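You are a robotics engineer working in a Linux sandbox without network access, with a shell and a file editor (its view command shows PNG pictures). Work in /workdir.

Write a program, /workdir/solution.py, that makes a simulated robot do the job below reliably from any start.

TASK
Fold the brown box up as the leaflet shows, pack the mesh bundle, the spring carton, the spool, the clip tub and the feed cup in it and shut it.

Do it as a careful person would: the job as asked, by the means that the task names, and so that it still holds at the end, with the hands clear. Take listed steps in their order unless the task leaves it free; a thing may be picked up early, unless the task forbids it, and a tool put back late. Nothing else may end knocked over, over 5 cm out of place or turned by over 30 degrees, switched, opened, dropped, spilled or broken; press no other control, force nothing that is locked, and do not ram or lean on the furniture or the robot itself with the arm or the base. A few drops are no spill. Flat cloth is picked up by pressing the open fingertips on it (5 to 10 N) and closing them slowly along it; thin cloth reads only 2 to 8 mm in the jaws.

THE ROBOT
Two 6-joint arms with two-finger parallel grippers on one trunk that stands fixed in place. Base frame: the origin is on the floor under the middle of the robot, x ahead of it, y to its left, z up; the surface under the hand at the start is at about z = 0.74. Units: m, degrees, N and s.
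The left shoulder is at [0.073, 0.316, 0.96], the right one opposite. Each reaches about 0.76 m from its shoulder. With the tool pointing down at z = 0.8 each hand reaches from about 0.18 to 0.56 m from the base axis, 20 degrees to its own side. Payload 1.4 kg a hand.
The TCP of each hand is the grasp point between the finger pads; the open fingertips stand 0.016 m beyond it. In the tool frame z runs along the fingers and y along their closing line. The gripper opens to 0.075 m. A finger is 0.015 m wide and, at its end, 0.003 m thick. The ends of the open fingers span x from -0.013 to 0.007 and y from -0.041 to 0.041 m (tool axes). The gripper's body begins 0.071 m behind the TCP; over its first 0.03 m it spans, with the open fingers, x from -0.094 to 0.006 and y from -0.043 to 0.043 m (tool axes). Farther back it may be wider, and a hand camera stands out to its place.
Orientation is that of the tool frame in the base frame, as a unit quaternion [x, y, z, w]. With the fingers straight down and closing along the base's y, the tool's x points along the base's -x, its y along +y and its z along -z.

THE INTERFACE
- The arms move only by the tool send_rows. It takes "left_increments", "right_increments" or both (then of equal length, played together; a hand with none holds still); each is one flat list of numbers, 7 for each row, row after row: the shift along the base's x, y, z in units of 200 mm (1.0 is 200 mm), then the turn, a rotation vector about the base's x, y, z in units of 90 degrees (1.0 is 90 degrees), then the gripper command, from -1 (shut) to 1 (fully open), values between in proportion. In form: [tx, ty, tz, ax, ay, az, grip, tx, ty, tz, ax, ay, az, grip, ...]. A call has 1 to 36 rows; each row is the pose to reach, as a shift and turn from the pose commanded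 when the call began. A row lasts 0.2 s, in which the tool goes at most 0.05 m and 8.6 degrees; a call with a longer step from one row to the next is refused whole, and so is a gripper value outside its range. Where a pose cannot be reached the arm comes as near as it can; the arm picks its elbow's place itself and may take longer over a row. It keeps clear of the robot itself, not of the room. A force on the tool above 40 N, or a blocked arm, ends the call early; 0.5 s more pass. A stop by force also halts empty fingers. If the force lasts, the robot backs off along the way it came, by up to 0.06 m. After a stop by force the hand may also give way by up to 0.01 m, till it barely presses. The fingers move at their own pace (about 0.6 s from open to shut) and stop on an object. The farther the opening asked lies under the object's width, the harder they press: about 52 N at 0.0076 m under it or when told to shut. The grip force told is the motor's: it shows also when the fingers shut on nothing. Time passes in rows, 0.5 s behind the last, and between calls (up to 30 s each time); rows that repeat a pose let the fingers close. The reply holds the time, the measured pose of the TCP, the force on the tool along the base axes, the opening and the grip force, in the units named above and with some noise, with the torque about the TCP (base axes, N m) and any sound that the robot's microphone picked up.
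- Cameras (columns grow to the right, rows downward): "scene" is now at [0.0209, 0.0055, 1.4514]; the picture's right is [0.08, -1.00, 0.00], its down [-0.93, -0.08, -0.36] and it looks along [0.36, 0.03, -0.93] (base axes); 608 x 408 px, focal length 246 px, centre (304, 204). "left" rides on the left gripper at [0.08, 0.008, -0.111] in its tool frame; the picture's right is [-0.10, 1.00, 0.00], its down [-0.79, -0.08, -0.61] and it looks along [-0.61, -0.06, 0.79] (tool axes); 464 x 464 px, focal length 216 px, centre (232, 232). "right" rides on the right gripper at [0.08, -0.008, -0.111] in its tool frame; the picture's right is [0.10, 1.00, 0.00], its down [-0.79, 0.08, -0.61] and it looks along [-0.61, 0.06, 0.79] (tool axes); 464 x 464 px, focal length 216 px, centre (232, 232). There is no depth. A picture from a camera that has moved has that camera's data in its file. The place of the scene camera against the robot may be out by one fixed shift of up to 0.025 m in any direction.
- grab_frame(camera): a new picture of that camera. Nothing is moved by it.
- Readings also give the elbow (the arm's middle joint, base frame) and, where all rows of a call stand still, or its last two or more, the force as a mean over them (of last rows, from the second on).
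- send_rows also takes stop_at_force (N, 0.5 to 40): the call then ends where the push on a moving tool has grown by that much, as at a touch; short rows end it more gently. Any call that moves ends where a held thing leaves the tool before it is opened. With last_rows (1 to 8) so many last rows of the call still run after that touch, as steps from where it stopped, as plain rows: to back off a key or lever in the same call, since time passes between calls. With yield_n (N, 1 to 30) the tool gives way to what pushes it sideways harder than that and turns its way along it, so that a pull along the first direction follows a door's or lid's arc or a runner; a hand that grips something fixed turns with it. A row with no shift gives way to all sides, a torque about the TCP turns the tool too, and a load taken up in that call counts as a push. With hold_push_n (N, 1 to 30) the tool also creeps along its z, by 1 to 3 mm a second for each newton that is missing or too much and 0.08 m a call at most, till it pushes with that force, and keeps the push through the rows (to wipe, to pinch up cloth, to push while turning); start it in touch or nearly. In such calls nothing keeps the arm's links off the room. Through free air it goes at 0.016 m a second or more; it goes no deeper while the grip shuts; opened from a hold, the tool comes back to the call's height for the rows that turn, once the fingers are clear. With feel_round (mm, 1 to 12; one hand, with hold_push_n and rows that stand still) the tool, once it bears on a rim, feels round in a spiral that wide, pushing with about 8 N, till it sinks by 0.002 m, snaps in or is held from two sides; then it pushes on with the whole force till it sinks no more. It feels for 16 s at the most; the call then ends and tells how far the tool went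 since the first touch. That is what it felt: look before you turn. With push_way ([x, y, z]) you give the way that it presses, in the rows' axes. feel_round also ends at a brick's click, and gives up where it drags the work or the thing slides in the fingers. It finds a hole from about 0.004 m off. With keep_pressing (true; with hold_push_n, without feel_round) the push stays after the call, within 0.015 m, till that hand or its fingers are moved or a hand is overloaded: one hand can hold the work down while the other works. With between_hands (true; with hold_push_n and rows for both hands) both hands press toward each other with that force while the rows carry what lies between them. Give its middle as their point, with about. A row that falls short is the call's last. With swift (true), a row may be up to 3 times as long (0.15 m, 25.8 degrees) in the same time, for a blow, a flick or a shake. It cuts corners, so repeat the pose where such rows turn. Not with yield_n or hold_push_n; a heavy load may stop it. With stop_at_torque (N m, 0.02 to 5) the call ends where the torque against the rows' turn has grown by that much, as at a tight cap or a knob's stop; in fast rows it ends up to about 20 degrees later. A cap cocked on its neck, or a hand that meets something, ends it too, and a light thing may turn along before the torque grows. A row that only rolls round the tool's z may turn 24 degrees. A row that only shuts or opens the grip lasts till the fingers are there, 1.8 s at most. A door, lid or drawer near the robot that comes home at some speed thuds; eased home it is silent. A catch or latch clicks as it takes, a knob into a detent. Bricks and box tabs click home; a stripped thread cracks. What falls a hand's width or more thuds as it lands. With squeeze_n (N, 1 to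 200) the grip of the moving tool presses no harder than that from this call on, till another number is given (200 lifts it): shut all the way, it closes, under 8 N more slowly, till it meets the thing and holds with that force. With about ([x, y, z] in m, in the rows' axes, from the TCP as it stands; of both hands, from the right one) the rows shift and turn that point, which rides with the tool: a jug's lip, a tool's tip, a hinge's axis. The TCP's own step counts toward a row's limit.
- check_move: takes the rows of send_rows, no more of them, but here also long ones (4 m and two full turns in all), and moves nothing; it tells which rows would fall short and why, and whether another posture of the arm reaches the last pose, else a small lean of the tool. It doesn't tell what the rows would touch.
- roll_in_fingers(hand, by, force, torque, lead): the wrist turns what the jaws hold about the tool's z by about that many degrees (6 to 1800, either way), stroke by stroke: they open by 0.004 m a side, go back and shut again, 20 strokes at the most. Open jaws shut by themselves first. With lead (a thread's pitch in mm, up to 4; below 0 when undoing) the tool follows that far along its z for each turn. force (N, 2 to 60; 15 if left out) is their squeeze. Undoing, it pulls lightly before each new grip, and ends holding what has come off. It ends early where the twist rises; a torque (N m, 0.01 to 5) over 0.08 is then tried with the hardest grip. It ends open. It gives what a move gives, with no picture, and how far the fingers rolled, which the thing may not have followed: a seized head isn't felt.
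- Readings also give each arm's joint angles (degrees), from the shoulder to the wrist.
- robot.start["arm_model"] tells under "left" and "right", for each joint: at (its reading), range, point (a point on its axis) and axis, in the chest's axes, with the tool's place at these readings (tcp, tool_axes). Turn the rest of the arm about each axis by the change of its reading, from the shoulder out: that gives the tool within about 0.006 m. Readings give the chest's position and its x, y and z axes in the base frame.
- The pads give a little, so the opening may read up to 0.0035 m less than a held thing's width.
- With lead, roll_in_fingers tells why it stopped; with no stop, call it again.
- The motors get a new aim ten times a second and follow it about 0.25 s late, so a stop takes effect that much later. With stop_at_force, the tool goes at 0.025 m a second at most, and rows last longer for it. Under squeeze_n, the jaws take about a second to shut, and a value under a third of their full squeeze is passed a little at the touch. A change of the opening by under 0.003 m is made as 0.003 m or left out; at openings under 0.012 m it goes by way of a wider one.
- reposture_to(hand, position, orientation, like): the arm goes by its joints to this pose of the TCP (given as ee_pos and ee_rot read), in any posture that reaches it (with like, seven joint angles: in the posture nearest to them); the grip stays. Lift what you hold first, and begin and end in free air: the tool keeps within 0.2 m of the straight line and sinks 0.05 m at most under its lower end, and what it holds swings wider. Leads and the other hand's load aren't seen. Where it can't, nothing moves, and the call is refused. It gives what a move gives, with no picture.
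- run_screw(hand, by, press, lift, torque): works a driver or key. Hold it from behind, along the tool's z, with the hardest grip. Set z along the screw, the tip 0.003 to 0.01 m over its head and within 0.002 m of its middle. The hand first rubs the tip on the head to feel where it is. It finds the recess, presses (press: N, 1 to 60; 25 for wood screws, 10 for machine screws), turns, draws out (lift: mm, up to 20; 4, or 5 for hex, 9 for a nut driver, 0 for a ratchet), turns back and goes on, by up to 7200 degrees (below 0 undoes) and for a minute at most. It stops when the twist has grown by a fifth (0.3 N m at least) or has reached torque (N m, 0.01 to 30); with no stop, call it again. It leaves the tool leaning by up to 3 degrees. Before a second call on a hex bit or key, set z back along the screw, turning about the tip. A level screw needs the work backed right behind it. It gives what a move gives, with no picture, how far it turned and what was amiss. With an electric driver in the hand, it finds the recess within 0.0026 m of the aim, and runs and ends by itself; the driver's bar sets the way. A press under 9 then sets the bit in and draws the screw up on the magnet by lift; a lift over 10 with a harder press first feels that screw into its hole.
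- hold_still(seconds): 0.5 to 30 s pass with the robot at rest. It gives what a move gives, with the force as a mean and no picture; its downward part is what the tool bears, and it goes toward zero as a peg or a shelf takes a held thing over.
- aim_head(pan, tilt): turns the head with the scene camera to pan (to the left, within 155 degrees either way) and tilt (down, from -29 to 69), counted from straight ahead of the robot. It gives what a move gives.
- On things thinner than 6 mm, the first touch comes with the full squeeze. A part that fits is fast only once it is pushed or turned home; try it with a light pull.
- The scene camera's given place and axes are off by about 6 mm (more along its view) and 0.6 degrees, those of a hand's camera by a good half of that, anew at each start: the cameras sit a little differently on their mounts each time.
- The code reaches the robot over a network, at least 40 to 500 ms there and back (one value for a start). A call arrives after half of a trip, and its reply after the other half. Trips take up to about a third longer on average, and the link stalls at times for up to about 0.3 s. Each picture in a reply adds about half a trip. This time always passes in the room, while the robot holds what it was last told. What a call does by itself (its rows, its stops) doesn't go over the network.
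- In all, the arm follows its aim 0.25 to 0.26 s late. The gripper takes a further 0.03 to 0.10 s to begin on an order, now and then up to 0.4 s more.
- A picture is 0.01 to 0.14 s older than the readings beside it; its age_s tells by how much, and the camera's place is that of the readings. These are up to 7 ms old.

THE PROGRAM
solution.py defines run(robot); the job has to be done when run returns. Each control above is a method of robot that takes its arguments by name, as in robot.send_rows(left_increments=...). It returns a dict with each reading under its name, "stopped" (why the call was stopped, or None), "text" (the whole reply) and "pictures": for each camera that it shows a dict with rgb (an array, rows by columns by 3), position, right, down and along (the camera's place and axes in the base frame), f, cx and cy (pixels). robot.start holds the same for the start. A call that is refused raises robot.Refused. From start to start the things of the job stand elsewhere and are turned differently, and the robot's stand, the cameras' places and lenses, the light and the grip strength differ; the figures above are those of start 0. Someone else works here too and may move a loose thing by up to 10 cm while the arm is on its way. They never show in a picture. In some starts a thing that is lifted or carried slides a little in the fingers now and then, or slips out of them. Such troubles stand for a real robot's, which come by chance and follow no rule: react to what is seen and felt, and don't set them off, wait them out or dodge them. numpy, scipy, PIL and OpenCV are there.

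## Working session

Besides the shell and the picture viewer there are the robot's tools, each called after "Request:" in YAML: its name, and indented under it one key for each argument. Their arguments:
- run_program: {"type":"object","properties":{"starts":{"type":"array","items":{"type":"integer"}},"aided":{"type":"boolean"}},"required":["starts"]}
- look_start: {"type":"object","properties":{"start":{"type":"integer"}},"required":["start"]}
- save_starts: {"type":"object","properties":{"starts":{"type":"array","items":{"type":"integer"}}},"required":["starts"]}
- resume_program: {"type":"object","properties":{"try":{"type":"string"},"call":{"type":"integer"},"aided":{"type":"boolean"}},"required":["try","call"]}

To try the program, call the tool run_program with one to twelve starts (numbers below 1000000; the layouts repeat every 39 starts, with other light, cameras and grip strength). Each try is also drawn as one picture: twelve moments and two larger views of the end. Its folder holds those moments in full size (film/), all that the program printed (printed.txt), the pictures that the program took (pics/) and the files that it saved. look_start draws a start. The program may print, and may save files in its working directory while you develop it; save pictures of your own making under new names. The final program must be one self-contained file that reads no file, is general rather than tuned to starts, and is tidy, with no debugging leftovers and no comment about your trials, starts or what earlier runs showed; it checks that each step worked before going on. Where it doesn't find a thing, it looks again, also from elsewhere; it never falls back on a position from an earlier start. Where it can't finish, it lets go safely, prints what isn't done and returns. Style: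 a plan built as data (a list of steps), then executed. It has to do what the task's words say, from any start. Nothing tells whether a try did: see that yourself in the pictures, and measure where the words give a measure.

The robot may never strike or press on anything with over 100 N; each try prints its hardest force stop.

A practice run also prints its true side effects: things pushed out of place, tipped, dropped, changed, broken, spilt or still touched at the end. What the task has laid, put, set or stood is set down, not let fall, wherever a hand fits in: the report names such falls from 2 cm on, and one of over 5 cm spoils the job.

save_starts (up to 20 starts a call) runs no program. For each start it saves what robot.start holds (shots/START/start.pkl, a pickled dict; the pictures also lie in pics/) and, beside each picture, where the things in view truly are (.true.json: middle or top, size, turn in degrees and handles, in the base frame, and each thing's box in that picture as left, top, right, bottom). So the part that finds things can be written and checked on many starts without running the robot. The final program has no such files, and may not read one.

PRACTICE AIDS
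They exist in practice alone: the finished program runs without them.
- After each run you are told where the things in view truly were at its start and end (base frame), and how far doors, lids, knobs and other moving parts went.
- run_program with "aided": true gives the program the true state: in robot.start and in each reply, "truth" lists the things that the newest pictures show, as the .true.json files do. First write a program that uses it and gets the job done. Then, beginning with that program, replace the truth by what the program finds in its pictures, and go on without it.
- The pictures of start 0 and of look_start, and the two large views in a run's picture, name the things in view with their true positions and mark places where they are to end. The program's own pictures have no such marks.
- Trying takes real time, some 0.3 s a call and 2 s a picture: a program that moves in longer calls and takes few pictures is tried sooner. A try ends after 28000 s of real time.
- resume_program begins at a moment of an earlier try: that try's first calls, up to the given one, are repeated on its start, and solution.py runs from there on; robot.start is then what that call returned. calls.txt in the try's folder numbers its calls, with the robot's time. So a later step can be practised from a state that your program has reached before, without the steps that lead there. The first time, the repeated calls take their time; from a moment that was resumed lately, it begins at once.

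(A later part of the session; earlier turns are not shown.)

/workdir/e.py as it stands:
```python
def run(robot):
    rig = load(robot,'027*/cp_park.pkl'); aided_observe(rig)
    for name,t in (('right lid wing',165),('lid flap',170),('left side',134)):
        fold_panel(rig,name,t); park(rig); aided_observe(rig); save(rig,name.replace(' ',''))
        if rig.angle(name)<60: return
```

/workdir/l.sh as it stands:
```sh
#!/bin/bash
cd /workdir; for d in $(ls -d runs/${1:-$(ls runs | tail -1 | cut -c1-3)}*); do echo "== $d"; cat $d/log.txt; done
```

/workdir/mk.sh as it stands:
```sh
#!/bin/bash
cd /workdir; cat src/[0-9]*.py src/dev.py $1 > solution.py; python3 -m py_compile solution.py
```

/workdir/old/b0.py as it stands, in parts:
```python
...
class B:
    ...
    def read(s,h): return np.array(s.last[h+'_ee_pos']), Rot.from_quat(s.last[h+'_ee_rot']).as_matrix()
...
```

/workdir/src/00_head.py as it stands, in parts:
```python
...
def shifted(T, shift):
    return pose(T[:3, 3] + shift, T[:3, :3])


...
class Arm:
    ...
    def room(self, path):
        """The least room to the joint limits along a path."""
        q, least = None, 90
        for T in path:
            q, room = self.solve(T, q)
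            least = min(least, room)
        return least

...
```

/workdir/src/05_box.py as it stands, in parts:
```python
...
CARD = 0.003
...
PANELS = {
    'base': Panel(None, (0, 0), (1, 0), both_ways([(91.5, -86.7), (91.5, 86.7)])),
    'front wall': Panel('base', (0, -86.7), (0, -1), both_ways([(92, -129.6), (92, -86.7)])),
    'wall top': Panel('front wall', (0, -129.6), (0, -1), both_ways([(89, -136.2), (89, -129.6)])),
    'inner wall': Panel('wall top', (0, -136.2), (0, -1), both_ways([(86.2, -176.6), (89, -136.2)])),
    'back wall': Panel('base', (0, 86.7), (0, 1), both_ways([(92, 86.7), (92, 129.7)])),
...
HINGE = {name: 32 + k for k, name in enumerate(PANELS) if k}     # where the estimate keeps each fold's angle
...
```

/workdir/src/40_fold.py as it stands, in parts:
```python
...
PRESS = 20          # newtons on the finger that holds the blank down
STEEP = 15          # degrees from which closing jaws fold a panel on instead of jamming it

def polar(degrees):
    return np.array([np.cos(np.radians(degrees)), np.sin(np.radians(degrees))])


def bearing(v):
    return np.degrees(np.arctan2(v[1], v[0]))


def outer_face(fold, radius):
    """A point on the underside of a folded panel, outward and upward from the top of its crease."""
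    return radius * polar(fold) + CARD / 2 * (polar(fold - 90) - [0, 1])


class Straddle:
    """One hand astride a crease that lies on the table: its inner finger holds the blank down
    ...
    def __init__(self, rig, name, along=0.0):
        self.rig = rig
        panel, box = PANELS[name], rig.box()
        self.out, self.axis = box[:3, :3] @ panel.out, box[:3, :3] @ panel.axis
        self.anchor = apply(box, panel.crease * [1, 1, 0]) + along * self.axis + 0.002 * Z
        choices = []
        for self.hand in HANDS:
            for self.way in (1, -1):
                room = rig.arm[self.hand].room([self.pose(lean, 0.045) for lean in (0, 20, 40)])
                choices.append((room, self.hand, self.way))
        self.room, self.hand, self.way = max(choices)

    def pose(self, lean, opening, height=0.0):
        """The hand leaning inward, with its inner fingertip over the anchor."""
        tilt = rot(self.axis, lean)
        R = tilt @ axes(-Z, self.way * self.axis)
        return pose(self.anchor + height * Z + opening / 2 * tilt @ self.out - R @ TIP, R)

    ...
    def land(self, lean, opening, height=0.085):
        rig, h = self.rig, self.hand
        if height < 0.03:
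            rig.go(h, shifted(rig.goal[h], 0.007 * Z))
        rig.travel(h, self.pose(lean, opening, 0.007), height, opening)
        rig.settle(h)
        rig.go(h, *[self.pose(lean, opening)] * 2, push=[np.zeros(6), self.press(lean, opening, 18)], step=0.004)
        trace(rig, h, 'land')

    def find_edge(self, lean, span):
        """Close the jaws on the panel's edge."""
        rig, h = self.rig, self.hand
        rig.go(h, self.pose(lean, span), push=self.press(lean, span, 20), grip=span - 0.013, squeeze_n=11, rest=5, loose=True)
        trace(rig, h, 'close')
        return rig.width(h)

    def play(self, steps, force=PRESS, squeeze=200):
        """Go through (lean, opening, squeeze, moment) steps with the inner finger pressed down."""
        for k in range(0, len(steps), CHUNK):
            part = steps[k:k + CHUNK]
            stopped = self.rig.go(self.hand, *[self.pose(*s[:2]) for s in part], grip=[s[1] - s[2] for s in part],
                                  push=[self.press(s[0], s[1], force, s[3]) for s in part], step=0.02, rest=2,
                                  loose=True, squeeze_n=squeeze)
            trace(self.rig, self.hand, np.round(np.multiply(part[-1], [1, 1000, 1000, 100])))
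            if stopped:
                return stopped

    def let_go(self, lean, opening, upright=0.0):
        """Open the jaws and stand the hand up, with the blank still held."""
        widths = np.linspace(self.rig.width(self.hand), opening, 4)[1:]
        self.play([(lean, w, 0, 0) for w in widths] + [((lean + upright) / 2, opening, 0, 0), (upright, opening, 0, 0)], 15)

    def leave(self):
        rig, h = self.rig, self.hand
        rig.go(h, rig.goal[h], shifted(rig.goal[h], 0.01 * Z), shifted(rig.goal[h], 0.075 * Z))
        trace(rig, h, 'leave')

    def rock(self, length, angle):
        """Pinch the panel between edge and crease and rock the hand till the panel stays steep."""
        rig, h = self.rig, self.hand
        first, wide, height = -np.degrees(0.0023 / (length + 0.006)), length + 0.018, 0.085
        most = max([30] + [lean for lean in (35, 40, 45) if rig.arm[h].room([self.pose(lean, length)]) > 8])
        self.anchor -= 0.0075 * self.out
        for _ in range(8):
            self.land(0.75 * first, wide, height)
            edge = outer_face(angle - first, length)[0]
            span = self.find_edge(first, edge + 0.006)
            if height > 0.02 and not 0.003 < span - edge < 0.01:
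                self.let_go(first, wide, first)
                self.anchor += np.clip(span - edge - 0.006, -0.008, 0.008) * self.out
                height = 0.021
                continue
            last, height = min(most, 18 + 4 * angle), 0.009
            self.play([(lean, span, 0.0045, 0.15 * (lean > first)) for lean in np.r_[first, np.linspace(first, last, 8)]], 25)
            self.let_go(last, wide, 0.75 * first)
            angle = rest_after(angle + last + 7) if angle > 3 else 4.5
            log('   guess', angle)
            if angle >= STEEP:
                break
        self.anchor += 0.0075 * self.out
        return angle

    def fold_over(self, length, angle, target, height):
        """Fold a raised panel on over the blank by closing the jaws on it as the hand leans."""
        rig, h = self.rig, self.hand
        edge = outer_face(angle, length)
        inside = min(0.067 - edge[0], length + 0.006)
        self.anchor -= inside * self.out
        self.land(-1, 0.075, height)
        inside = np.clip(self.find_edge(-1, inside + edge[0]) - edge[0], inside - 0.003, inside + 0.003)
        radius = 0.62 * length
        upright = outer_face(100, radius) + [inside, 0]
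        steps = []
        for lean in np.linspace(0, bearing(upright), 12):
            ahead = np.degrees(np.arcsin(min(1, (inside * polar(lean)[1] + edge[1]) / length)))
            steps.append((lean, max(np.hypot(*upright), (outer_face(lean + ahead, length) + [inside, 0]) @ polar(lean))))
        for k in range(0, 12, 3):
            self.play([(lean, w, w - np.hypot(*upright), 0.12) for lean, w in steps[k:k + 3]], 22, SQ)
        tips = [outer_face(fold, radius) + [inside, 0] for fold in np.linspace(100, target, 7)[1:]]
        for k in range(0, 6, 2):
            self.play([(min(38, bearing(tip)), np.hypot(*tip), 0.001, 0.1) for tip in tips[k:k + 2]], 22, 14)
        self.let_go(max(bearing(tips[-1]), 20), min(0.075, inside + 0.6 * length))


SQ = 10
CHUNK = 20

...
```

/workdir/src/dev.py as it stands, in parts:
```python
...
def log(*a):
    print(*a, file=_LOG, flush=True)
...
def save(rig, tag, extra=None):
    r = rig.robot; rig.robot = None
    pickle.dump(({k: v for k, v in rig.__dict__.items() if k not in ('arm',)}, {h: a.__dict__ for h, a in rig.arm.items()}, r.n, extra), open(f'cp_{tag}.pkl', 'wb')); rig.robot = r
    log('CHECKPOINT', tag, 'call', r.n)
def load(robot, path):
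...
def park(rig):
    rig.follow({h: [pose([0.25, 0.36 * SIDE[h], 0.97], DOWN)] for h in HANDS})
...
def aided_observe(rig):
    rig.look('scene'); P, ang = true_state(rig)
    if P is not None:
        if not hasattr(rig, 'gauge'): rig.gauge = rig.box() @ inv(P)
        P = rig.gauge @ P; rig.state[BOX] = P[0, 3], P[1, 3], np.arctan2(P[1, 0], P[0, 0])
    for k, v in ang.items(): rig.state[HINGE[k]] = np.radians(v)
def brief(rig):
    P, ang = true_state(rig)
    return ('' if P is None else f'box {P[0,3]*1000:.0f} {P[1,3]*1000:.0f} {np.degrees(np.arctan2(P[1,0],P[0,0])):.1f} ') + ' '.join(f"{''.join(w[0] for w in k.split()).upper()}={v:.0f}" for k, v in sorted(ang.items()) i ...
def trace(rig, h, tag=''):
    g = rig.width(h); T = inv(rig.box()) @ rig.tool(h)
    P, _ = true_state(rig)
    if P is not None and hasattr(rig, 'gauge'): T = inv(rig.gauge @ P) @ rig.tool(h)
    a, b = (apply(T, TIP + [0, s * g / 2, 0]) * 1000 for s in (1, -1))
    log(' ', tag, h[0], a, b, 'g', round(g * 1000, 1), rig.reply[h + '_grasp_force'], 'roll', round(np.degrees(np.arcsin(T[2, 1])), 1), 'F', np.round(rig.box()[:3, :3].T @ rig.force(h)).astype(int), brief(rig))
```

```bash
cd /workdir && ./l.sh 031 | cut -c1-150 | tail -42
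```

```text
   held True 5.4086220030313745
  close r [121.6 211.6  -1.3] [ 83.8 211.4   0.7] g 37.8 9.7 roll -3.0 F [ 2  2 20] box 399 144 -179.9 RLW=10 RS=73
  [30. 38.  4. 15.] r [112.1 214.1  13.8] [ 82.8 213.6  -2.6] g 33.6 3.3 roll 29.3 F [ 4  2 23] box 399 145 -179.8 RLW=45 RS=73
   ! 78 send_rows ['stopped in row 1 (right hand): the force on the tool passed its limit at 40 N (the readings are from after the stop); the commande
  test r [117.4 216.   20.1] [ 92.2 216.2   5. ] g 29.4 0.0 roll 30.9 F [-1  0  1] box 399 144 -179.7 RLW=19 RS=73
  [-2. 51.  0.  0.] r [137.1 210.5  -1. ] [ 86.5 210.5   0.9] g 50.6 0.0 roll -2.1 F [ 0 -2 18] box 399 144 -179.7 RLW=19 RS=73
   held True 16.42242453489567
  close r [119.9 210.3  -1.7] [ 88.  209.9   0.3] g 32.0 8.7 roll -3.5 F [ 2  1 22] box 398 144 -179.7 RLW=19 RS=73
  [30. 32.  4. 15.] r [111.  211.9  11.8] [ 84.7 211.3  -2.8] g 30.1 11.9 roll 28.9 F [ 3  1 27] box 398 144 -179.7 RLW=53 RS=73
  test r [111.  211.8  12. ] [ 84.5 211.3  -2.9] g 30.4 5.7 roll 29.3 F [ 0 -1 27] box 398 144 -179.7 RLW=54 RS=73
  [-2. 51.  0.  0.] r [138.1 209.9  -1.1] [ 87.  209.7   1.3] g 51.2 0.0 roll -2.7 F [-2 -1 18] box 398 144 -179.7 RLW=26 RS=73
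   held True 23.19591309199221
  close r [117.8 210.8  -1.8] [ 86.9 210.3   0.3] g 31.0 3.1 roll -3.9 F [ 4  2 22] box 397 144 179.9 RLW=26 RS=73
  [30. 31.  4. 15.] r [108.7 212.5  10.9] [ 84.  211.8  -2.6] g 28.2 17.5 roll 28.6 F [ 3  1 27] box 397 144 179.9 RLW=61 RS=73
  test r [108.7 212.5  11.1] [ 83.8 211.7  -2.7] g 28.5 6.2 roll 28.9 F [ 3  1 27] box 397 144 179.9 RLW=61 RS=73
  [-2. 51.  0.  0.] r [136.6 211.4  -1.4] [ 86.  210.8   1. ] g 50.6 0.1 roll -2.8 F [-2 -2 17] box 397 144 179.9 RLW=32 RS=73
   held True 27.361608554606583
  close r [114.3 210.9  -1.5] [ 87.7 210.2   0.4] g 26.6 5.9 roll -4.1 F [ 2  1 23] box 396 143 179.8 RLW=37 RS=73
  [-3. 51.  0.  0.] r [136.4 211.6  -1.1] [ 86.3 210.4   2. ] g 50.2 0.1 roll -3.5 F [-3 -2 18] box 397 143 179.8 RLW=34 RS=73
  land r [121.4 205.5  -1.7] [ 71.3 204.7   1.4] g 50.2 0.1 roll -3.6 F [-1  0 22] box 397 143 179.8 RLW=34 RS=73
  close r [119.3 205.5  -1.9] [ 74.3 204.7   0.3] g 45.1 4.1 roll -2.9 F [ 4  1 25] box 395 143 179.8 RLW=34 RS=73
  [-3. 51.  0.  0.] r [124.5 204.9  -1.6] [ 74.  204.2   1.4] g 50.6 0.0 roll -3.4 F [-3 -2 20] box 398 144 -180.0 RLW=34 RS=73
  land r [138.1 213.3  -1.7] [ 87.3 212.8   0.6] g 50.9 0.0 roll -2.5 F [ 2  1 24] box 398 144 -180.0 RLW=31 RS=73
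  close r [115.5 213.9  -1.7] [ 87.1 213.3   0.2] g 28.5 4.1 roll -3.9 F [ 2  0 24] box 397 144 179.9 RLW=33 RS=73
   ! 105 send_rows ['stopped in row 2 (right hand): the held thing left the tool; the commanded pose is now the measured one'] | stopped in row 2 (rig
  [30. 28.  4. 15.] r [104.6 214.2   8.1] [ 84.8 213.9  -2.9] g 22.7 0.1 roll 29.0 F [ 2  3 25] box 397 143 -179.7 RLW=78 RS=73
  test r [102.1 214.1   7.2] [ 84.2 213.7  -2.8] g 20.5 5.9 roll 28.9 F [-1  2 24] box 397 143 -179.8 RLW=82 RS=73
  [-2. 51.  0.  0.] r [137.2 212.   -0.6] [ 86.6 212.5   1.2] g 50.6 0.5 roll -2.0 F [-2 -1 16] box 397 143 -179.8 RLW=42 RS=73
   held False 27.361608554606583
  close r [110.9 212.2  -1.2] [ 88.2 212.    0.5] g 22.7 4.7 roll -4.3 F [-2  0 19] box 396 143 -179.9 RLW=47 RS=73
  [-3. 51.  0.  0.] r [136.7 213.5  -1.2] [ 86.2 213.4   1.4] g 50.6 0.0 roll -2.9 F [-4 -1 16] box 396 143 -179.9 RLW=42 RS=73
  land r [124.8 214.2  -1.1] [ 74.2 214.    0.8] g 50.6 0.1 roll -2.2 F [ 1 -1 23] box 395 143 179.9 RLW=42 RS=73
  close r [101.4 213.4  -1.3] [ 75.6 213.3   0.1] g 25.9 4.3 roll -3.2 F [ 0 -1 23] box 394 143 179.9 RLW=64 RS=73
  [-3. 51.  0.  0.] r [125.8 213.7  -1.2] [ 74.9 213.5   1.1] g 50.9 1.1 roll -2.7 F [-4 -1 15] box 394 143 179.9 RLW=43 RS=73
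  land r [114.  208.9  -1.5] [ 63.1 209.    0.7] g 50.9 1.0 roll -2.4 F [-1  0 21] box 394 143 179.9 RLW=43 RS=73
  close r [ 92.9 209.2  -1.9] [ 64.4 209.1  -0. ] g 28.5 4.4 roll -3.8 F [ 4  0 22] box 394 143 179.9 RLW=79 RS=73
  [30. 28.  4. 15.] r [ 81.2 210.7   8.2] [ 61.2 210.3  -3. ] g 23.0 0.1 roll 29.3 F [ 2  0 25] box 394 143 179.9 RLW=116 RS=73
  test r [ 81.2 210.7   8.2] [ 61.2 210.3  -3. ] g 23.0 0.1 roll 29.3 F [ 2  2 24] box 394 143 179.9 RLW=116 RS=73
  [-2. 51.  0.  0.] r [114.8 208.7  -1. ] [ 64.  208.6   0.7] g 50.9 0.0 roll -1.9 F [-1 -1 16] box 394 143 179.9 RLW=52 RS=73
   held False 27.361608554606583
  leave r [116.5 213.1  71.5] [ 65.6 213.1  73.3] g 50.9 0.2 roll -2.0 F [ 0  1 -2] box 394 143 179.9 RLW=52 RS=73
CHECKPOINT rightlidwing call 130
```

```bash
cd /workdir && python3 - <<'E'
s=open('src/40_fold.py').read()
a=s.index('    def fold_over('); b=s.index('CHUNK = 20')
s=s[:a]+'''    def wind(self, length, angle, target, height):
        """Lean the hand and close its jaws in step, so that the panel's edge rides on one spot of the
        outer finger. If the panel gets steep enough that way, push it on over to the target."""
        rig, h = self.rig, self.hand
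        edge, crease = outer_face(angle, length), self.anchor
        inside = min(0.067 - edge[0], length + 0.006)
        self.anchor = crease - inside * self.out
        most = max([28] + [lean for lean in (32, 36, 40) if rig.arm[h].room([self.pose(lean, length)]) > 8])
        self.land(-1, 0.075, height)
        inside = np.clip(self.find_edge(-1, inside + edge[0]) - edge[0], inside - 0.003, inside + 0.003)
        steps = []
        for lean in np.arange(0, most + 1, 2):
            rise = edge[1] + inside * polar(lean)[1] + CARD / 2 * polar(lean)[0]
            fold = lean + np.degrees(np.arcsin(min(1, rise / length)) + CARD / 2 / length)
            steps.append((lean, (outer_face(fold, length) + [inside, 0]) @ polar(lean), 0.002 - 0.00006 * lean, 0.15))
            if fold - lean > STEEP:
                break
        log('   plan', inside, lean, fold)
        if fold - lean > STEEP:
            radius = 0.6 * length
            slope = [fold, max(125, fold + 1)], [lean, min(most, bearing(outer_face(125, radius) + [inside, 0]))]
            for fold in np.linspace(fold, target, 16)[1:]:
                tip = outer_face(fold, radius) + [inside, 0]
                lean = np.interp(fold, *slope) if fold < 125 else min(most, bearing(tip))
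                if fold - lean < 90:
                    opening = (outer_face(fold, length) + [inside, 0]) @ polar(lean)
                else:
                    opening = tip @ polar(fold - 90) / (polar(lean) @ polar(fold - 90))
                steps.append((lean, opening, 0.0005, 0.12))
        stopped = self.play(steps, 25)
        self.let_go(max(lean, 20), 0.075)
        self.anchor = crease
        return fold


'''+'''CHUNK = 5


def fold_panel(rig, name, target):
    length, height = PANELS[name].length, 0.085
    for _ in range(7):
        grip, angle = Straddle(rig, name), rig.angle(name)
        log(name, grip.hand, grip.way, grip.room, angle)
        if angle < 12:
            grip.rock(length, angle, height)
        elif grip.wind(length, angle, target, height) > target - 1:
            break
        height = 0.009
        aided_observe(rig)
    grip.leave()
'''
a=s.index('    def rock('); b=s.index('    def wind(')
s=s[:a]+'''    def rock(self, length, angle, height):
        """Pinch a flat panel between edge and crease and rock the hand, twice."""
        first, wide = -np.degrees(0.0023 / (length + 0.006)), length + 0.018
        self.anchor -= 0.0075 * self.out
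        for last in (18, 30)[angle > 3:]:
            self.land(0.75 * first, wide, height)
            span, height = self.find_edge(first, length + 0.006), 0.009
            self.play([(lean, span, 0.0045, 0.15 * (lean > first)) for lean in np.r_[first, np.linspace(first, last, 8)]], 25, chunk=20)
            self.let_go(last, wide, 0.75 * first)

'''+s[b:]
s=s.replace('STEEP = 15 ','STEEP = 61 ').replace('squeeze=200):','squeeze=200, chunk=None):').replace('''        for k in range(0, len(steps), CHUNK):
            part = steps[k:k + CHUNK]''','''        chunk = chunk or CHUNK
        for k in range(0, len(steps), chunk):
            part = steps[k:k + chunk]''')
s=s.replace("        trace(rig, h, 'land')\n","")
open('src/40_fold.py','w').write(s)
E
./mk.sh e.py
```

```text
(no output)
```

Request:
resume_program:
  try: "027_start25"
  call: 65
  aided: true

```text
start 25: the program crashed; ended at 115 s after 1 calls; force stops 0; side effects: none; picture: runs/036_start25/film.png
truly, at the start (base frame, m): brown box middle [0.378, 0.141, 0.741], turned -178.0 degrees; mesh bundle middle [0.301, 0.398, 0.75], turned -98.0 degrees; brown box inside top [0.379, 0.139, 0.743], turned -178.0 degrees; spring carton middle [0.365, -0.343, 0.753], turned -99.0 degrees; spool middle [0.402, 0.428, 0.752], turned 62.0 degrees; clip tub middle [0.54, 0.387, 0.754], turned -44.0 degrees; feed cup middle [0.518, -0.258, 0.755], turned 28.0 degrees; brown box wall top middle [0.375, 0.274, 0.741], turned to -0.0 degrees (shut 90.0, open 0.0); brown box inner wall middle [0.374, 0.299, 0.741], turned to 0.0 degrees (shut 90.0, open 0.0); brown box front wall middle [0.376, 0.249, 0.741], turned to -0.0 degrees (shut 90.0, open 0.0); brown box right front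 ear middle [0.263, 0.248, 0.741], turned to -0.0 degrees (shut 90.0, open 0.0); brown box right side middle [0.265, 0.138, 0.741], turned to 0.0 degrees (shut 90.0, open 0.0); brown box left front ear middle [0.488, 0.254, 0.741], turned to -0.0 degrees (shut 90.0, open 0.0); brown box left side middle [0.492, 0.144, 0.741], turned to 0.0 degrees (shut 90.0, open 0.0); brown box lid flap middle [0.387, -0.169, 0.741], turned to 0.0 degrees (shut 90.0, open 0.0); brown box back wall middle [0.381, 0.033, 0.741], turned to -0.0 degrees (shut 90.0, open 0.0)
truly, at the end (base frame, m): brown box middle [0.401, 0.144, 0.741], turned -180.0 degrees; mesh bundle middle [0.301, 0.398, 0.75], turned -98.0 degrees; brown box inside top [0.401, 0.143, 0.743], turned -180.0 degrees; spring carton middle [0.365, -0.343, 0.753], turned -99.0 degrees; spool middle [0.402, 0.428, 0.752], turned 62.0 degrees; clip tub middle [0.54, 0.387, 0.754], turned -44.0 degrees; feed cup middle [0.518, -0.258, 0.755], turned 28.0 degrees; brown box right front ear middle [0.302, 0.254, 0.762], turned to -0.5 degrees (shut 90.0, open 0.0); brown box inner wall middle [0.4, 0.302, 0.742], turned to -0.0 degrees (shut 90.0, open 0.0); brown box wall top middle [0.4, 0.277, 0.742], turned to -0.0 degrees (shut 90.0, open 0.0); brown box front wall middle [0.4, 0.253, 0.742], turned to 0.1 degrees (shut 90.0, open 0.0); brown box right side middle [0.303, 0.144, 0.762], turned to 73.4 degrees (shut 90.0, open 0.0); brown box lid flap middle [0.403, -0.165, 0.741], turned to 0.0 degrees (shut 90.0, open 0.0); brown box left front ear middle [0.513, 0.255, 0.742], turned to 0.1 degrees (shut 90.0, open 0.0); brown box right lid wing middle [0.299, -0.071, 0.742], turned to 0.1 degrees (shut 90.0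, open 0.0); brown box right back ear middle [0.304, 0.036, 0.762], turned to -0.5 degrees (shut 90.0, open 0.0)
truly, parts that move: brown box wall top turns from 90 (shut) to 0 (open) degrees: -0 at the start, -0 to -0 on the way, -0 at the end; brown box inner wall turns from 90 (shut) to 0 (open) degrees: 0 at the start, 0 to 0 on the way, -0 at the end; brown box front wall turns from 90 (shut) to 0 (open) degrees: -0 at the start, -0 to 0.1 on the way, 0.1 at the end; brown box right front ear turns from 90 (shut) to 0 (open) degrees: -0 at the start, -0.5 to -0 on the way, -0.5 at the end; brown box right side turns from 90 (shut) to 0 (open) degrees: 0 at the start, 0 to 73.4 on the way, 73.4 at the end; brown box left front ear turns from 90 (shut) to 0 (open) degrees: -0 at the start, -0 to 0.1 on the way, 0.1 at the end; brown box left side turns from 90 (shut) to 0 (open) degrees: 0 at the start, 0 to 0.3 on the way, 0.3 at the end; brown box lid flap turns from 90 (shut) to 0 (open) degrees: 0 at the start, 0 to 0 on the way, 0 at the end
Traceback (most recent call last):
  File "solution.py", line 767, in run
    fold_panel(rig,name,t); park(rig); aided_observe(rig); save(rig,name.replace(' ',''))
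    ~~~~~~~~~~^^^^^^^^^^^^
  File "solution.py", line 671, in fold_panel
    grip.rock(length, angle, height)
    ~~~~~~~~~^^^^^^^^^^^^^^^^^^^^^^^
  File "solution.py", line 621, in rock
    for last in (18, 30)[angle > 3:]:
                ~~~~~~~~^^^^^^^^^^^^
TypeError: slice indices must be integers or None or have an __index__ method
```

```bash
cd /workdir && ./l.sh | cut -c1-140 | sed 's/RS=73//'
```

```text
== runs/036_start25
right lid wing right -1 3.848776669057301 0.1
```

```bash
cd /workdir && sed -i 's/\[angle > 3:\]/[int(angle > 3):]/' src/40_fold.py && ./mk.sh e.py
```

```text
(no output)
```

Request:
resume_program:
  try: "027_start25"
  call: 65
  aided: true

```text
start 25: the program ran to its end; ended at 479 s after 199 calls; force stops 0; side effects: none; picture: runs/037_start25/film.png
truly, at the start (base frame, m): brown box middle [0.378, 0.141, 0.741], turned -178.0 degrees; mesh bundle middle [0.301, 0.398, 0.75], turned -98.0 degrees; brown box inside top [0.379, 0.139, 0.743], turned -178.0 degrees; spring carton middle [0.365, -0.343, 0.753], turned -99.0 degrees; spool middle [0.402, 0.428, 0.752], turned 62.0 degrees; clip tub middle [0.54, 0.387, 0.754], turned -44.0 degrees; feed cup middle [0.518, -0.258, 0.755], turned 28.0 degrees; brown box wall top middle [0.375, 0.274, 0.741], turned to -0.0 degrees (shut 90.0, open 0.0); brown box inner wall middle [0.374, 0.299, 0.741], turned to 0.0 degrees (shut 90.0, open 0.0); brown box front wall middle [0.376, 0.249, 0.741], turned to -0.0 degrees (shut 90.0, open 0.0); brown box right front ear middle [0.263, 0.248, 0.741], turned to -0.0 degrees (shut 90.0, open 0.0); brown box right side middle [0.265, 0.138, 0.741], turned to 0.0 degrees (shut 90.0, open 0.0);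 brown box left front ear middle [0.488, 0.254, 0.741], turned to -0.0 degrees (shut 90.0, open 0.0); brown box left side middle [0.492, 0.144, 0.741], turned to 0.0 degrees (shut 90.0, open 0.0); brown box lid flap middle [0.387, -0.169, 0.741], turned to 0.0 degrees (shut 90.0, open 0.0); brown box back wall middle [0.381, 0.033, 0.741], turned to -0.0 degrees (shut 90.0, open 0.0)
truly, at the end (base frame, m): brown box middle [0.407, 0.141, 0.741], turned -179.0 degrees; mesh bundle middle [0.301, 0.398, 0.75], turned -98.0 degrees; brown box inside top [0.407, 0.139, 0.743], turned -179.0 degrees; spring carton middle [0.365, -0.343, 0.753], turned -99.0 degrees; spool middle [0.402, 0.428, 0.752], turned 62.0 degrees; clip tub middle [0.54, 0.387, 0.754], turned -44.0 degrees; feed cup middle [0.518, -0.258, 0.755], turned 28.0 degrees; brown box right front ear middle [0.308, 0.25, 0.762], turned to -0.4 degrees (shut 90.0, open 0.0); brown box inner wall middle [0.405, 0.298, 0.742], turned to -0.0 degrees (shut 90.0, open 0.0); brown box wall top middle [0.405, 0.274, 0.742], turned to -0.1 degrees (shut 90.0, open 0.0); brown box front wall middle [0.406, 0.249, 0.742], turned to 0.2 degrees (shut 90.0, open 0.0); brown box right side middle [0.309, 0.139, 0.762], turned to 72.8 degrees (shut 90.0, open 0.0); brown box lid flap middle [0.411, -0.152, 0.759], turned to 89.6 degrees (shut 90.0, open 0.0); brown box right lid wing middle [0.319, -0.075, 0.757], turned to 74.8 degrees (shut 90.0, open 0.0); brown box left front ear middle [0.518, 0.252, 0.748], turned to 0.1 degrees (shut 90.0, open 0.0); brown box right back ear middle [0.31, 0.032, 0.762], turned to -0.4 degrees (shut 90.0, open 0.0)
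truly, parts that move: brown box wall top turns from 90 (shut) to 0 (open) degrees: -0 at the start, -0.1 to -0 on the way, -0.1 at the end; brown box inner wall turns from 90 (shut) to 0 (open) degrees: 0 at the start, 0 to 0 on the way, -0 at the end; brown box front wall turns from 90 (shut) to 0 (open) degrees: -0 at the start, -0 to 0.2 on the way, 0.2 at the end; brown box right front ear turns from 90 (shut) to 0 (open) degrees: -0 at the start, -0.5 to -0 on the way, -0.4 at the end; brown box right side turns from 90 (shut) to 0 (open) degrees: 0 at the start, 0 to 73.4 on the way, 72.8 at the end; brown box left front ear turns from 90 (shut) to 0 (open) degrees: -0 at the start, -0 to 0.1 on the way, 0.1 at the end; brown box left side turns from 90 (shut) to 0 (open) degrees: 0 at the start, 0 to 41.5 on the way, 16.6 at the end; brown box lid flap turns from 90 (shut) to 0 (open) degrees: 0 at the start, 0 to 170.8 on the way, 89.6 at the end
```

```bash
cd /workdir && ./l.sh | cut -c1-140 | sed 's/RS=73//'
```

```text
== runs/037_start25
right lid wing right -1 3.848776669057301 0.1
  close r [121.9 213.7  -1.5] [ 82.9 213.5   0.5] g 39.0 14.3 roll -3.0 F [ 2  0 21] box 400 144 -179.7 
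  [18. 39.  4. 15.] r [114.5 214.8   9.1] [ 82.6 214.6  -1.5] g 33.6 0.0 roll 18.2 F [ 2  2 25] box 400 144 -179.7 RLW=5 
  [-2. 53.  0.  0.] r [137.  213.9  -0.1] [ 83.6 214.6   1.1] g 53.4 0.0 roll -1.3 F [-1 -2 14] box 400 144 -179.7 RLW=5 
  close r [121.1 212.6  -1.8] [ 80.1 212.3   0.3] g 41.0 14.1 roll -3.0 F [ 1 -1 21] box 399 144 -179.8 RLW=5 
  [30. 41.  4. 15.] r [111.  214.5  15.8] [ 78.8 213.9  -2.7] g 37.1 5.8 roll 29.8 F [ 3  2 23] box 399 144 -179.8 RLW=40 
  [-2. 53.  0.  0.] r [134.3 212.   -0.6] [ 81.6 212.3   1. ] g 52.8 0.0 roll -1.7 F [ 0 -2 15] box 399 144 -179.8 RLW=15 
right lid wing right -1 4.078650855839996 14.7
  close r [120.3 214.2  -0.7] [ 56.  214.2  -0.3] g 64.3 14.0 roll -0.4 F [ 3  2 21] box 399 144 -179.9 RLW=15 
   plan 0.030064991735967106 28 68.08575913011478
  [ 8. 63.  2. 15.] r [117.  215.2   8. ] [ 55.2 215.   -1. ] g 62.4 3.9 roll 8.3 F [ 3  0 24] box 399 144 -179.9 RLW=32 
  [18. 59.  1. 15.] r [109.3 215.5  16.2] [ 54.2 215.2  -1.7] g 57.9 3.9 roll 18.0 F [ 2  1 24] box 399 144 -179.9 RLW=52 
  [28. 54.  0. 15.] r [102.  216.   22.8] [ 54.4 215.7  -2.9] g 54.1 0.0 roll 28.4 F [ 3  1 24] box 399 144 -179.9 RLW=64 
  [ 0. 75.  0.  0.] r [131.2 214.1   1.7] [ 56.6 214.4   0.7] g 74.6 0.1 roll 0.7 F [-3 -2 15] box 399 144 -179.9 RLW=30 
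right lid wing right -1 4.334998045790101 29.800000000000004
  close r [117.8 215.6  -0.8] [ 56.4 215.3  -0.2] g 61.4 10.3 roll -0.6 F [ 0  2 20] box 398 145 -179.7 RLW=30 
   plan 0.03288274819054618 26 88.60184819206934
  [ 8. 61.  2. 15.] r [114.2 216.2   7.8] [ 55.4 216.1  -1.2] g 59.5 0.1 roll 8.7 F [ 2  1 25] box 398 145 -179.7 RLW=45 
  [18. 54.  1. 15.] r [105.3 216.6  15. ] [ 55.3 216.5  -1.9] g 52.8 0.1 roll 18.6 F [ 3  2 23] box 398 145 -179.7 RLW=65 
  [26. 44.  0. 12.] r [ 95.4 216.7  17.2] [ 57.7 216.8  -2.7] g 42.6 0.1 roll 27.8 F [ 5  1 24] box 398 145 -179.7 RLW=85 
  [28. 29.  0. 12.] r [ 83.3 217.1  10.5] [ 58.7 217.1  -3.3] g 28.2 0.1 roll 29.3 F [ 4  2 24] box 398 145 -179.7 RLW=110 
  [28. 22.  0. 12.] r [ 77.  217.4   7.1] [ 58.7 217.3  -3.4] g 21.1 1.1 roll 29.8 F [ 4  2 23] box 398 145 -179.7 RLW=124 
  [23. 14.  0. 12.] r [ 73.4 217.1   3.1] [ 61.6 217.2  -2.5] g 13.1 3.3 roll 25.3 F [-4 -2 22] box 398 145 -179.7 RLW=148 
  [ 0. 75.  0.  0.] r [137.9 214.8   3.6] [ 63.1 215.8   0.6] g 74.9 0.1 roll 2.2 F [ 0 -2 16] box 398 145 -179.7 RLW=75 
  leave r [129.9 212.2  74.6] [ 55.  213.4  74.2] g 74.9 0.1 roll 0.2 F [ 0 -1 -1] box 398 145 -179.2 RLW=75 
CHECKPOINT rightlidwing call 112
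lid flap right 1 11.405262982162682 0.2
  close r [  0.6 285.7  -2.6] [  0.6 333.   -4.5] g 47.4 12.5 roll 2.3 F [ 1  1 21] box 398 143 -179.1 RLW=75
  [18. 47.  4. 15.] r [  0.6 284.7  -2.2] [  0.8 327.1  11.3] g 44.5 8.5 roll -17.7 F [ 3  2 24] box 398 143 -179.1 LF=28 RLW=75
  [-2. 53.  0.  0.] r [  0.3 286.9  -1.5] [ -0.  339.7  -2.5] g 52.8 0.4 roll 1.1 F [-3 -1 14] box 398 143 -179.3 LF=8 RLW=75
  close r [ -2.5 285.   -2.4] [ -3.  332.6  -4.2] g 47.7 10.4 roll 2.2 F [ 2  3 21] box 399 142 -180.0 LF=8 RLW=75
  [30. 48.  4. 15.] r [ -2.9 283.   -2.8] [ -3.  319.3  18.2] g 41.9 0.1 roll -30.1 F [ 4  3 26] box 399 141 -180.0 LF=15 RLW=75
  [-2. 53.  0.  0.] r [ -3.  286.4  -1.6] [ -4.2 338.6  -2.3] g 52.2 0.1 roll 0.8 F [-3 -2 14] box 399 141 -180.0 LF=15 RLW=75
lid flap right 1 12.119328660947701 14.999999999999998
  close r [  3.1 261.   -2.1] [  3.  332.   -2.6] g 71.0 12.3 roll 0.4 F [ 2  3 20] box 399 141 -179.8 LF=15 RLW=75
   plan 0.0360941452601156 36 93.58251719933125
  [ 8. 68.  2. 15.] r [  3.  261.5  -2.4] [  3.2 328.    7.1] g 67.2 1.2 roll -8.1 F [ 1  2 24] box 399 141 -179.8 LF=34 RLW=75
  [18. 63.  1. 15.] r [  3.  260.   -2.2] [  3.  319.8  16.8] g 62.7 0.1 roll -17.7 F [ 2  2 24] box 399 141 -179.8 LF=53 RLW=75
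  [28. 56.  0. 15.] r [  3.4 261.6  -2.7] [  3.5 310.   23.6] g 55.0 2.1 roll -28.5 F [ 2  2 24] box 399 141 -179.8 LF=68 RLW=75
  [36. 48. -0. 15.] r [  3.8 265.9  -3.2] [  3.6 303.1  25.1] g 46.7 3.7 roll -37.3 F [ 2  3 23] box 399 142 -179.8 LF=79 RLW=75
  [ 0. 75.  0.  0.] r [  3.3 270.1  -1.5] [  2.7 344.9   1.5] g 74.9 0.1 roll -2.3 F [-3  0 14] box 399 142 -179.8 LF=40 RLW=75
lid flap right 1 11.817641326407113 39.8
  close r [  0.4 255.3  -2.6] [  0.4 310.   -3.8] g 54.7 2.9 roll 1.3 F [ 2  0 21] box 399 142 -179.8 LF=69 RLW=75
   plan 0.03638039718207734 14 75.70944802112177
  [ 8. 59.  2. 15.] r [  0.5 254.   -2.7] [  0.7 309.5   4.7] g 56.0 0.6 roll -7.5 F [ 2  2 24] box 399 142 -179.8 LF=76 RLW=75
  [19. 47.  0. 12.] r [  0.6 252.5  -2.5] [  0.8 295.9  12.1] g 45.8 0.0 roll -18.6 F [ 1  1 24] box 399 142 -179.8 LF=102 RLW=75
  [30. 32.  0. 12.] r [  1.4 250.7  -3.3] [  1.5 278.   12.3] g 31.4 0.0 roll -29.7 F [ 3  4 24] box 399 142 -179.7 LF=134 RLW=75 
  [28. 21.  0. 12.] r [  1.1 251.8  -3. ] [  1.1 271.3   7.5] g 22.1 0.0 roll -28.2 F [-2 -3 23] box 399 142 -179.7 LF=154 RLW=75 
  [13. 17.  0. 12.] r [  0.9 253.3  -2.4] [  0.9 269.1   1.4] g 16.3 0.0 roll -13.4 F [-1 -3 23] box 399 142 -179.7 LF=171 RLW=75 
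  [ 0. 75.  0.  0.] r [  0.2 255.9  -1.5] [ -0.4 330.5  -0.1] g 74.6 0.0 roll -1.1 F [-1 -1 13] box 399 142 -179.8 LF=90 RLW=75
  leave r [  0.6 253.9  74.4] [  0.2 328.5  74.5] g 74.6 0.0 roll -0.1 F [ 0  1 -2] box 399 142 -179.8 LF=90 RLW=75
CHECKPOINT lidflap call 159
left side left -1 28.580193252544127 0.3
  close l [-132.7    0.8   -3.1] [-81.8   0.6  -0.9] g 50.9 9.9 roll -2.4 F [-3  1 20] box 399 142 -179.5 
  [18. 51.  4. 15.] l [-124.4   -0.4   12.3] [-77.5  -0.5  -1.7] g 49.0 12.4 roll 16.6 F [-2 -1 26] box 399 142 -179.5 LS=25 
  [-2. 61.  0.  0.] l [-143.7    1.2   -2.1] [-82.6   0.9  -0.2] g 61.1 0.8 roll -1.7 F [ 6 -1 16] box 400 142 -179.8 LS=6 
  close l [-132.6    2.5   -2.2] [-89.1   2.6  -1.1] g 43.5 7.1 roll -1.5 F [ 4 -2 20] box 401 141 -179.5 LS=6 
  [30. 44.  4. 15.] l [-118.1    0.5   17.9] [-83.3   0.6  -2.4] g 40.3 6.1 roll 30.2 F [-1 -1 24] box 401 141 -179.5 LS=42 
  [-2. 61.  0.  0.] l [-151.9    3.7    0.2] [-90.8   3.    0. ] g 61.1 0.0 roll 0.2 F [ 6 -2 16] box 401 141 -179.8 LS=16
left side left -1 27.98925609585602 15.8
  close l [-131.5    3.    -0.6] [-71.    2.8  -0.5] g 60.5 14.7 roll -0.1 F [ 1 -1 20] box 401 141 -179.4 LS=16 
   plan 0.022023762308974026 40 75.93780216949766
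  [ 8. 63.  2. 15.] l [-130.1    4.2    9.2] [-68.8   3.9  -0.7] g 62.1 0.0 roll 9.1 F [-1  1 24] box 401 141 -179.4 LS=17 
  [18. 60.  1. 15.] l [-121.5    2.7   16.7] [-66.1   2.4  -1.3] g 58.2 0.0 roll 18.0 F [-2  0 23] box 401 141 -179.4 LS=17 
  [28. 57.  0. 15.] l [-114.8    1.7   25.2] [-63.6   1.2  -2. ] g 57.9 0.1 roll 28.0 F [-1  0 24] box 401 141 -179.4 LS=17 
  [38. 53. -0. 15.] l [-105.2    1.    30.9] [-63.3   0.9  -2.1] g 53.4 0.0 roll 38.2 F [ 0 -1 25] box 402 141 -179.4 LS=17 
  [40. 52. -0. 15.] l [-104.     0.9   31.8] [-63.    0.8  -2.4] g 53.4 0.0 roll 39.8 F [ 0  0 24] box 402 141 -179.4 LS=17 
  [ 0. 75.  0.  0.] l [-145.7    5.7    2.4] [-70.8   4.3   0.1] g 74.9 0.1 roll 1.7 F [ 6 -2 16] box 402 141 -179.4 LS=17 
left side left -1 27.67816047580329 16.8
  close l [-131.5    1.2   -1. ] [-71.3   1.4  -0.6] g 60.2 14.3 roll -0.4 F [ 2 -2 21] box 402 141 -179.3 LS=17 
   plan 0.022210250011197998 40 77.30940370101689
  [ 8. 63.  2. 15.] l [-130.6    2.2    9.2] [-68.8   2.2  -0.9] g 62.7 0.0 roll 9.3 F [-2  0 24] box 402 141 -179.3 LS=17 
  [18. 60.  1. 15.] l [-122.5    1.    17. ] [-66.2   1.   -1.3] g 59.2 0.0 roll 18.0 F [-2  0 24] box 402 141 -179.3 LS=18 
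  [28. 57.  0. 15.] l [-112.6   -0.2   23.7] [-63.9  -0.5  -1.9] g 55.0 0.1 roll 27.7 F [ 0  1 23] box 403 141 -179.3 LS=18 
  [38. 52. -0. 15.] l [-103.    -0.6   28.8] [-63.4  -0.7  -2. ] g 50.2 0.0 roll 37.8 F [ 0  0 24] box 403 141 -179.3 LS=18 
  [40. 51. -0. 15.] l [-102.    -0.7   29.6] [-63.3  -0.8  -2.3] g 50.2 0.0 roll 39.5 F [-1 -1 25] box 403 141 -179.3 LS=18 
  [ 0. 75.  0.  0.] l [-145.4    4.     2.5] [-70.9   3.1   0.3] g 74.6 0.0 roll 1.7 F [ 6 -1 17] box 403 141 -179.3 LS=18 
left side left -1 27.32177130358086 17.6
  close l [-131.3    0.7   -1. ] [-71.5   1.2  -0.7] g 59.8 14.5 roll -0.3 F [-1  2 20] box 403 141 -179.3 LS=18 
   plan 0.02236860831521904 40 78.42937008051138
  [ 8. 63.  2. 15.] l [-130.6    1.9    8.8] [-69.    2.   -1.2] g 62.4 0.0 roll 9.3 F [-1  0 24] box 403 141 -179.3 LS=18 
  [18. 60.  1. 15.] l [-122.3    0.8   17. ] [-66.4   0.8  -1.7] g 58.9 0.1 roll 18.4 F [-1  0 25] box 403 141 -179.3 LS=17 
  [28. 56.  0. 15.] l [-112.    -0.4   24. ] [-63.8  -0.5  -1.7] g 54.7 0.0 roll 28.1 F [ 0 -1 24] box 404 141 -179.3 LS=17 
  [38. 52. -0. 15.] l [-103.    -1.    28.8] [-63.7  -0.9  -2. ] g 49.9 0.1 roll 38.0 F [-2 -2 23] box 404 141 -179.3 LS=17 
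  [40. 51. -0. 15.] l [-101.8   -0.9   29.8] [-63.4  -1.   -2.1] g 49.9 0.1 roll 39.8 F [-1  0 25] box 404 141 -179.3 LS=17 
  [ 0. 75.  0.  0.] l [-146.     3.3    2. ] [-71.2   2.5   0.1] g 74.9 0.0 roll 1.5 F [ 4 -2 16] box 404 141 -179.3 LS=17 
left side left -1 26.989981529265428 17.3
  close l [-131.4    1.5   -0.8] [-71.2   2.   -0.7] g 60.2 14.0 roll -0.1 F [ 1 -1 21] box 404 141 -179.3 LS=18 
   plan 0.022308271150362487 40 78.00694313834455
  [ 8. 63.  2. 15.] l [-128.9    2.7    8.4] [-68.9   2.8  -1.1] g 60.8 4.2 roll 8.9 F [-1  0 25] box 404 141 -179.2 LS=20 
  [18. 60.  1. 15.] l [-122.2    1.6   17.1] [-66.    1.5  -1.5] g 59.2 0.0 roll 18.3 F [-2 -1 24] box 404 141 -179.2 LS=17 
  [28. 56.  0. 15.] l [-112.1    0.2   24.1] [-63.5   0.1  -1.8] g 55.0 0.1 roll 28.1 F [-1  0 24] box 405 141 -179.3 LS=17 
  [38. 52. -0. 15.] l [-103.2   -0.4   28.7] [-63.2  -0.5  -2.4] g 50.6 0.0 roll 37.8 F [ 0  0 25] box 405 141 -179.3 LS=17 
  [40. 51. -0. 15.] l [-101.7   -0.4   30.2] [-63.   -0.4  -2.4] g 50.6 0.1 roll 40.1 F [-1  0 24] box 405 141 -179.3 LS=17 
  [ 0. 75.  0.  0.] l [-145.7    3.9    2.5] [-70.8   3.    0.3] g 74.9 0.1 roll 1.7 F [ 4 -1 16] box 405 141 -179.3 LS=17 
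left side left -1 26.679711715724366 16.9
  close l [-130.9    2.    -1. ] [-70.7   2.2  -0.6] g 60.2 14.7 roll -0.4 F [-1  0 20] box 405 141 -179.2 LS=17 
   plan 0.022229599878313997 40 77.44827091565192
  [ 8. 63.  2. 15.] l [-128.9    2.4    8.4] [-68.8   2.5  -0.8] g 60.8 3.2 roll 8.7 F [-2  0 24] box 406 141 -179.2 LS=21 
  [18. 60.  1. 15.] l [-122.3    1.1   17.2] [-65.8   1.1  -1.4] g 59.5 0.0 roll 18.3 F [-1  1 24] box 406 141 -179.2 LS=17 
  [28. 56.  0. 15.] l [-112.4    0.    24.1] [-63.8  -0.2  -1.7] g 55.0 0.1 roll 27.9 F [-1  0 25] box 406 141 -179.3 LS=17 
  [38. 52. -0. 15.] l [-103.4   -0.9   28.8] [-63.4  -0.7  -2.3] g 50.6 0.1 roll 37.9 F [ 0  0 25] box 406 141 -179.3 LS=17 
  [40. 51. -0. 15.] l [-101.7   -0.8   30.6] [-63.   -0.8  -2. ] g 50.6 0.1 roll 40.1 F [-1  0 23] box 406 141 -179.3 LS=17 
  [ 0. 75.  0.  0.] l [-146.     3.3    1.8] [-71.1   2.7   0.1] g 74.9 0.0 roll 1.3 F [-1  1 16] box 406 141 -179.3 LS=17 
left side left -1 26.33663702247241 16.8
  close l [-131.2    0.8   -1. ] [-70.7   1.   -0.6] g 60.5 14.7 roll -0.3 F [ 0 -1 20] box 407 141 -179.0 LS=17 
   plan 0.022210250011197998 40 77.30940370101689
  [ 8. 63.  2. 15.] l [-129.5    1.6    8.7] [-68.4   1.7  -1.1] g 61.8 0.1 roll 9.1 F [-1  0 24] box 407 141 -179.0 LS=17 
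  [18. 60.  1. 15.] l [-121.1    0.5   16.2] [-65.7   0.5  -1.9] g 58.2 0.0 roll 18.1 F [-2  0 24] box 407 141 -179.1 LS=17 
  [28. 57.  0. 15.] l [-114.6   -0.6   25.3] [-63.8  -0.7  -1.8] g 57.6 0.1 roll 28.1 F [ 0 -1 25] box 407 141 -179.1 LS=17 
  [38. 52. -0. 15.] l [-105.    -1.    30.3] [-62.8  -0.9  -2.5] g 53.4 0.1 roll 37.8 F [-1  0 24] box 407 141 -179.1 LS=17 
  [40. 51. -0. 15.] l [-103.5   -0.9   32.2] [-62.5  -1.   -2.1] g 53.4 0.2 roll 40.0 F [ 0 -1 24] box 407 141 -179.1 LS=17 
  [ 0. 75.  0.  0.] l [-145.6    3.4    2. ] [-70.7   2.3  -0.1] g 74.9 0.1 roll 1.6 F [ 6 -2 16] box 407 141 -179.1 LS=17 
  leave l [-141.2    1.2   70.9] [-66.3   0.1  70.2] g 74.9 0.2 roll 0.5 F [ 6 -2 -2] box 407 141 -179.1 LS=17 
CHECKPOINT leftside call 264
```

```bash
cd /workdir
python3 - <<'E'
s=open('src/40_fold.py').read()
s=s.replace('''        inside = np.clip(self.find_edge(-1, inside + edge[0]) - edge[0], inside - 0.003, inside + 0.003)
        steps = []
''','''        span = self.find_edge(-1, inside + edge[0], 0.009)
        if rig.reply[h + '_grasp_force'] < 7 and angle > 30:
            edge = outer_face(np.degrees(np.arccos((span - inside - 0.001) / length)), length)
        inside, steps = span - edge[0], []
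''')
s=s.replace('def find_edge(self, lean, span):','def find_edge(self, lean, span, beyond=0.013):').replace('grip=span - 0.013','grip=span - beyond')
s=s.replace("along * self.axis + 0.002 * Z","along * self.axis")
s=s.replace("self.pose(lean, opening, 0.007), height","self.pose(lean, opening, 0.009), height").replace("shifted(rig.goal[h], 0.007 * Z)","shifted(rig.goal[h], 0.009 * Z)")
s=s.replace("step=0.004)\n","step=0.004)\n        trace(rig, h, 'land')\n")
s=s.replace("CHUNK = 5","CHUNK = 18")
s=s.replace('''def fold_panel(rig, name, target):
    length, height = PANELS[name].length, 0.085
    for _ in range(7):
        grip, angle = Straddle(rig, name), rig.angle(name)
''','''def fold_panel(rig, name, target, length=None, also=None):
    length, height = length or PANELS[name].length, 0.085
    last = -9
    for _ in range(7):
        grip, angle = Straddle(rig, name), rig.angle(name) + (rig.angle(also) if also else 0)
        if angle < last + 2: break
        last = angle
''')
s=s.replace("self.let_go(max(lean, 20), 0.075)\n","self.let_go(max(lean, 20), 0.075)\n").replace("(upright, opening, 0, 0)], 15)","(upright, opening, 0, 0)], 15, quiet=True)").replace("chunk=None):","chunk=None, quiet=False):").replace("            trace(self.rig, self.hand, np.round","            if not quiet: trace(self.rig, self.hand, np.round")
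open('src/40_fold.py','w').write(s)
s=open('src/dev.py').read()
s=s.replace('''for k, v in sorted(ang.items()) if abs(v) > 1.5)''','''for k, v in sorted(ang.items()) if abs(v - getattr(rig, 'quiet', {}).get(k, 0)) > 1.5)''')
s+='''def hush(rig):
    rig.quiet = {}; log('STATE', brief(rig)); rig.quiet = {k: rig.angle(k) for k in HINGE}
'''
open('src/dev.py','w').write(s)
E
cat > e.py <<'E'
def run(robot):
    rig = load(robot,'037*/cp_lidflap.pkl'); aided_observe(rig); hush(rig)
    for name,t in (('left side',134),('left lid wing',168)):
        fold_panel(rig,name,t); park(rig); aided_observe(rig); save(rig,name.replace(' ','')); hush(rig)
        if rig.angle(name)<60: return
E
./mk.sh e.py
```

```text
(no output)
```

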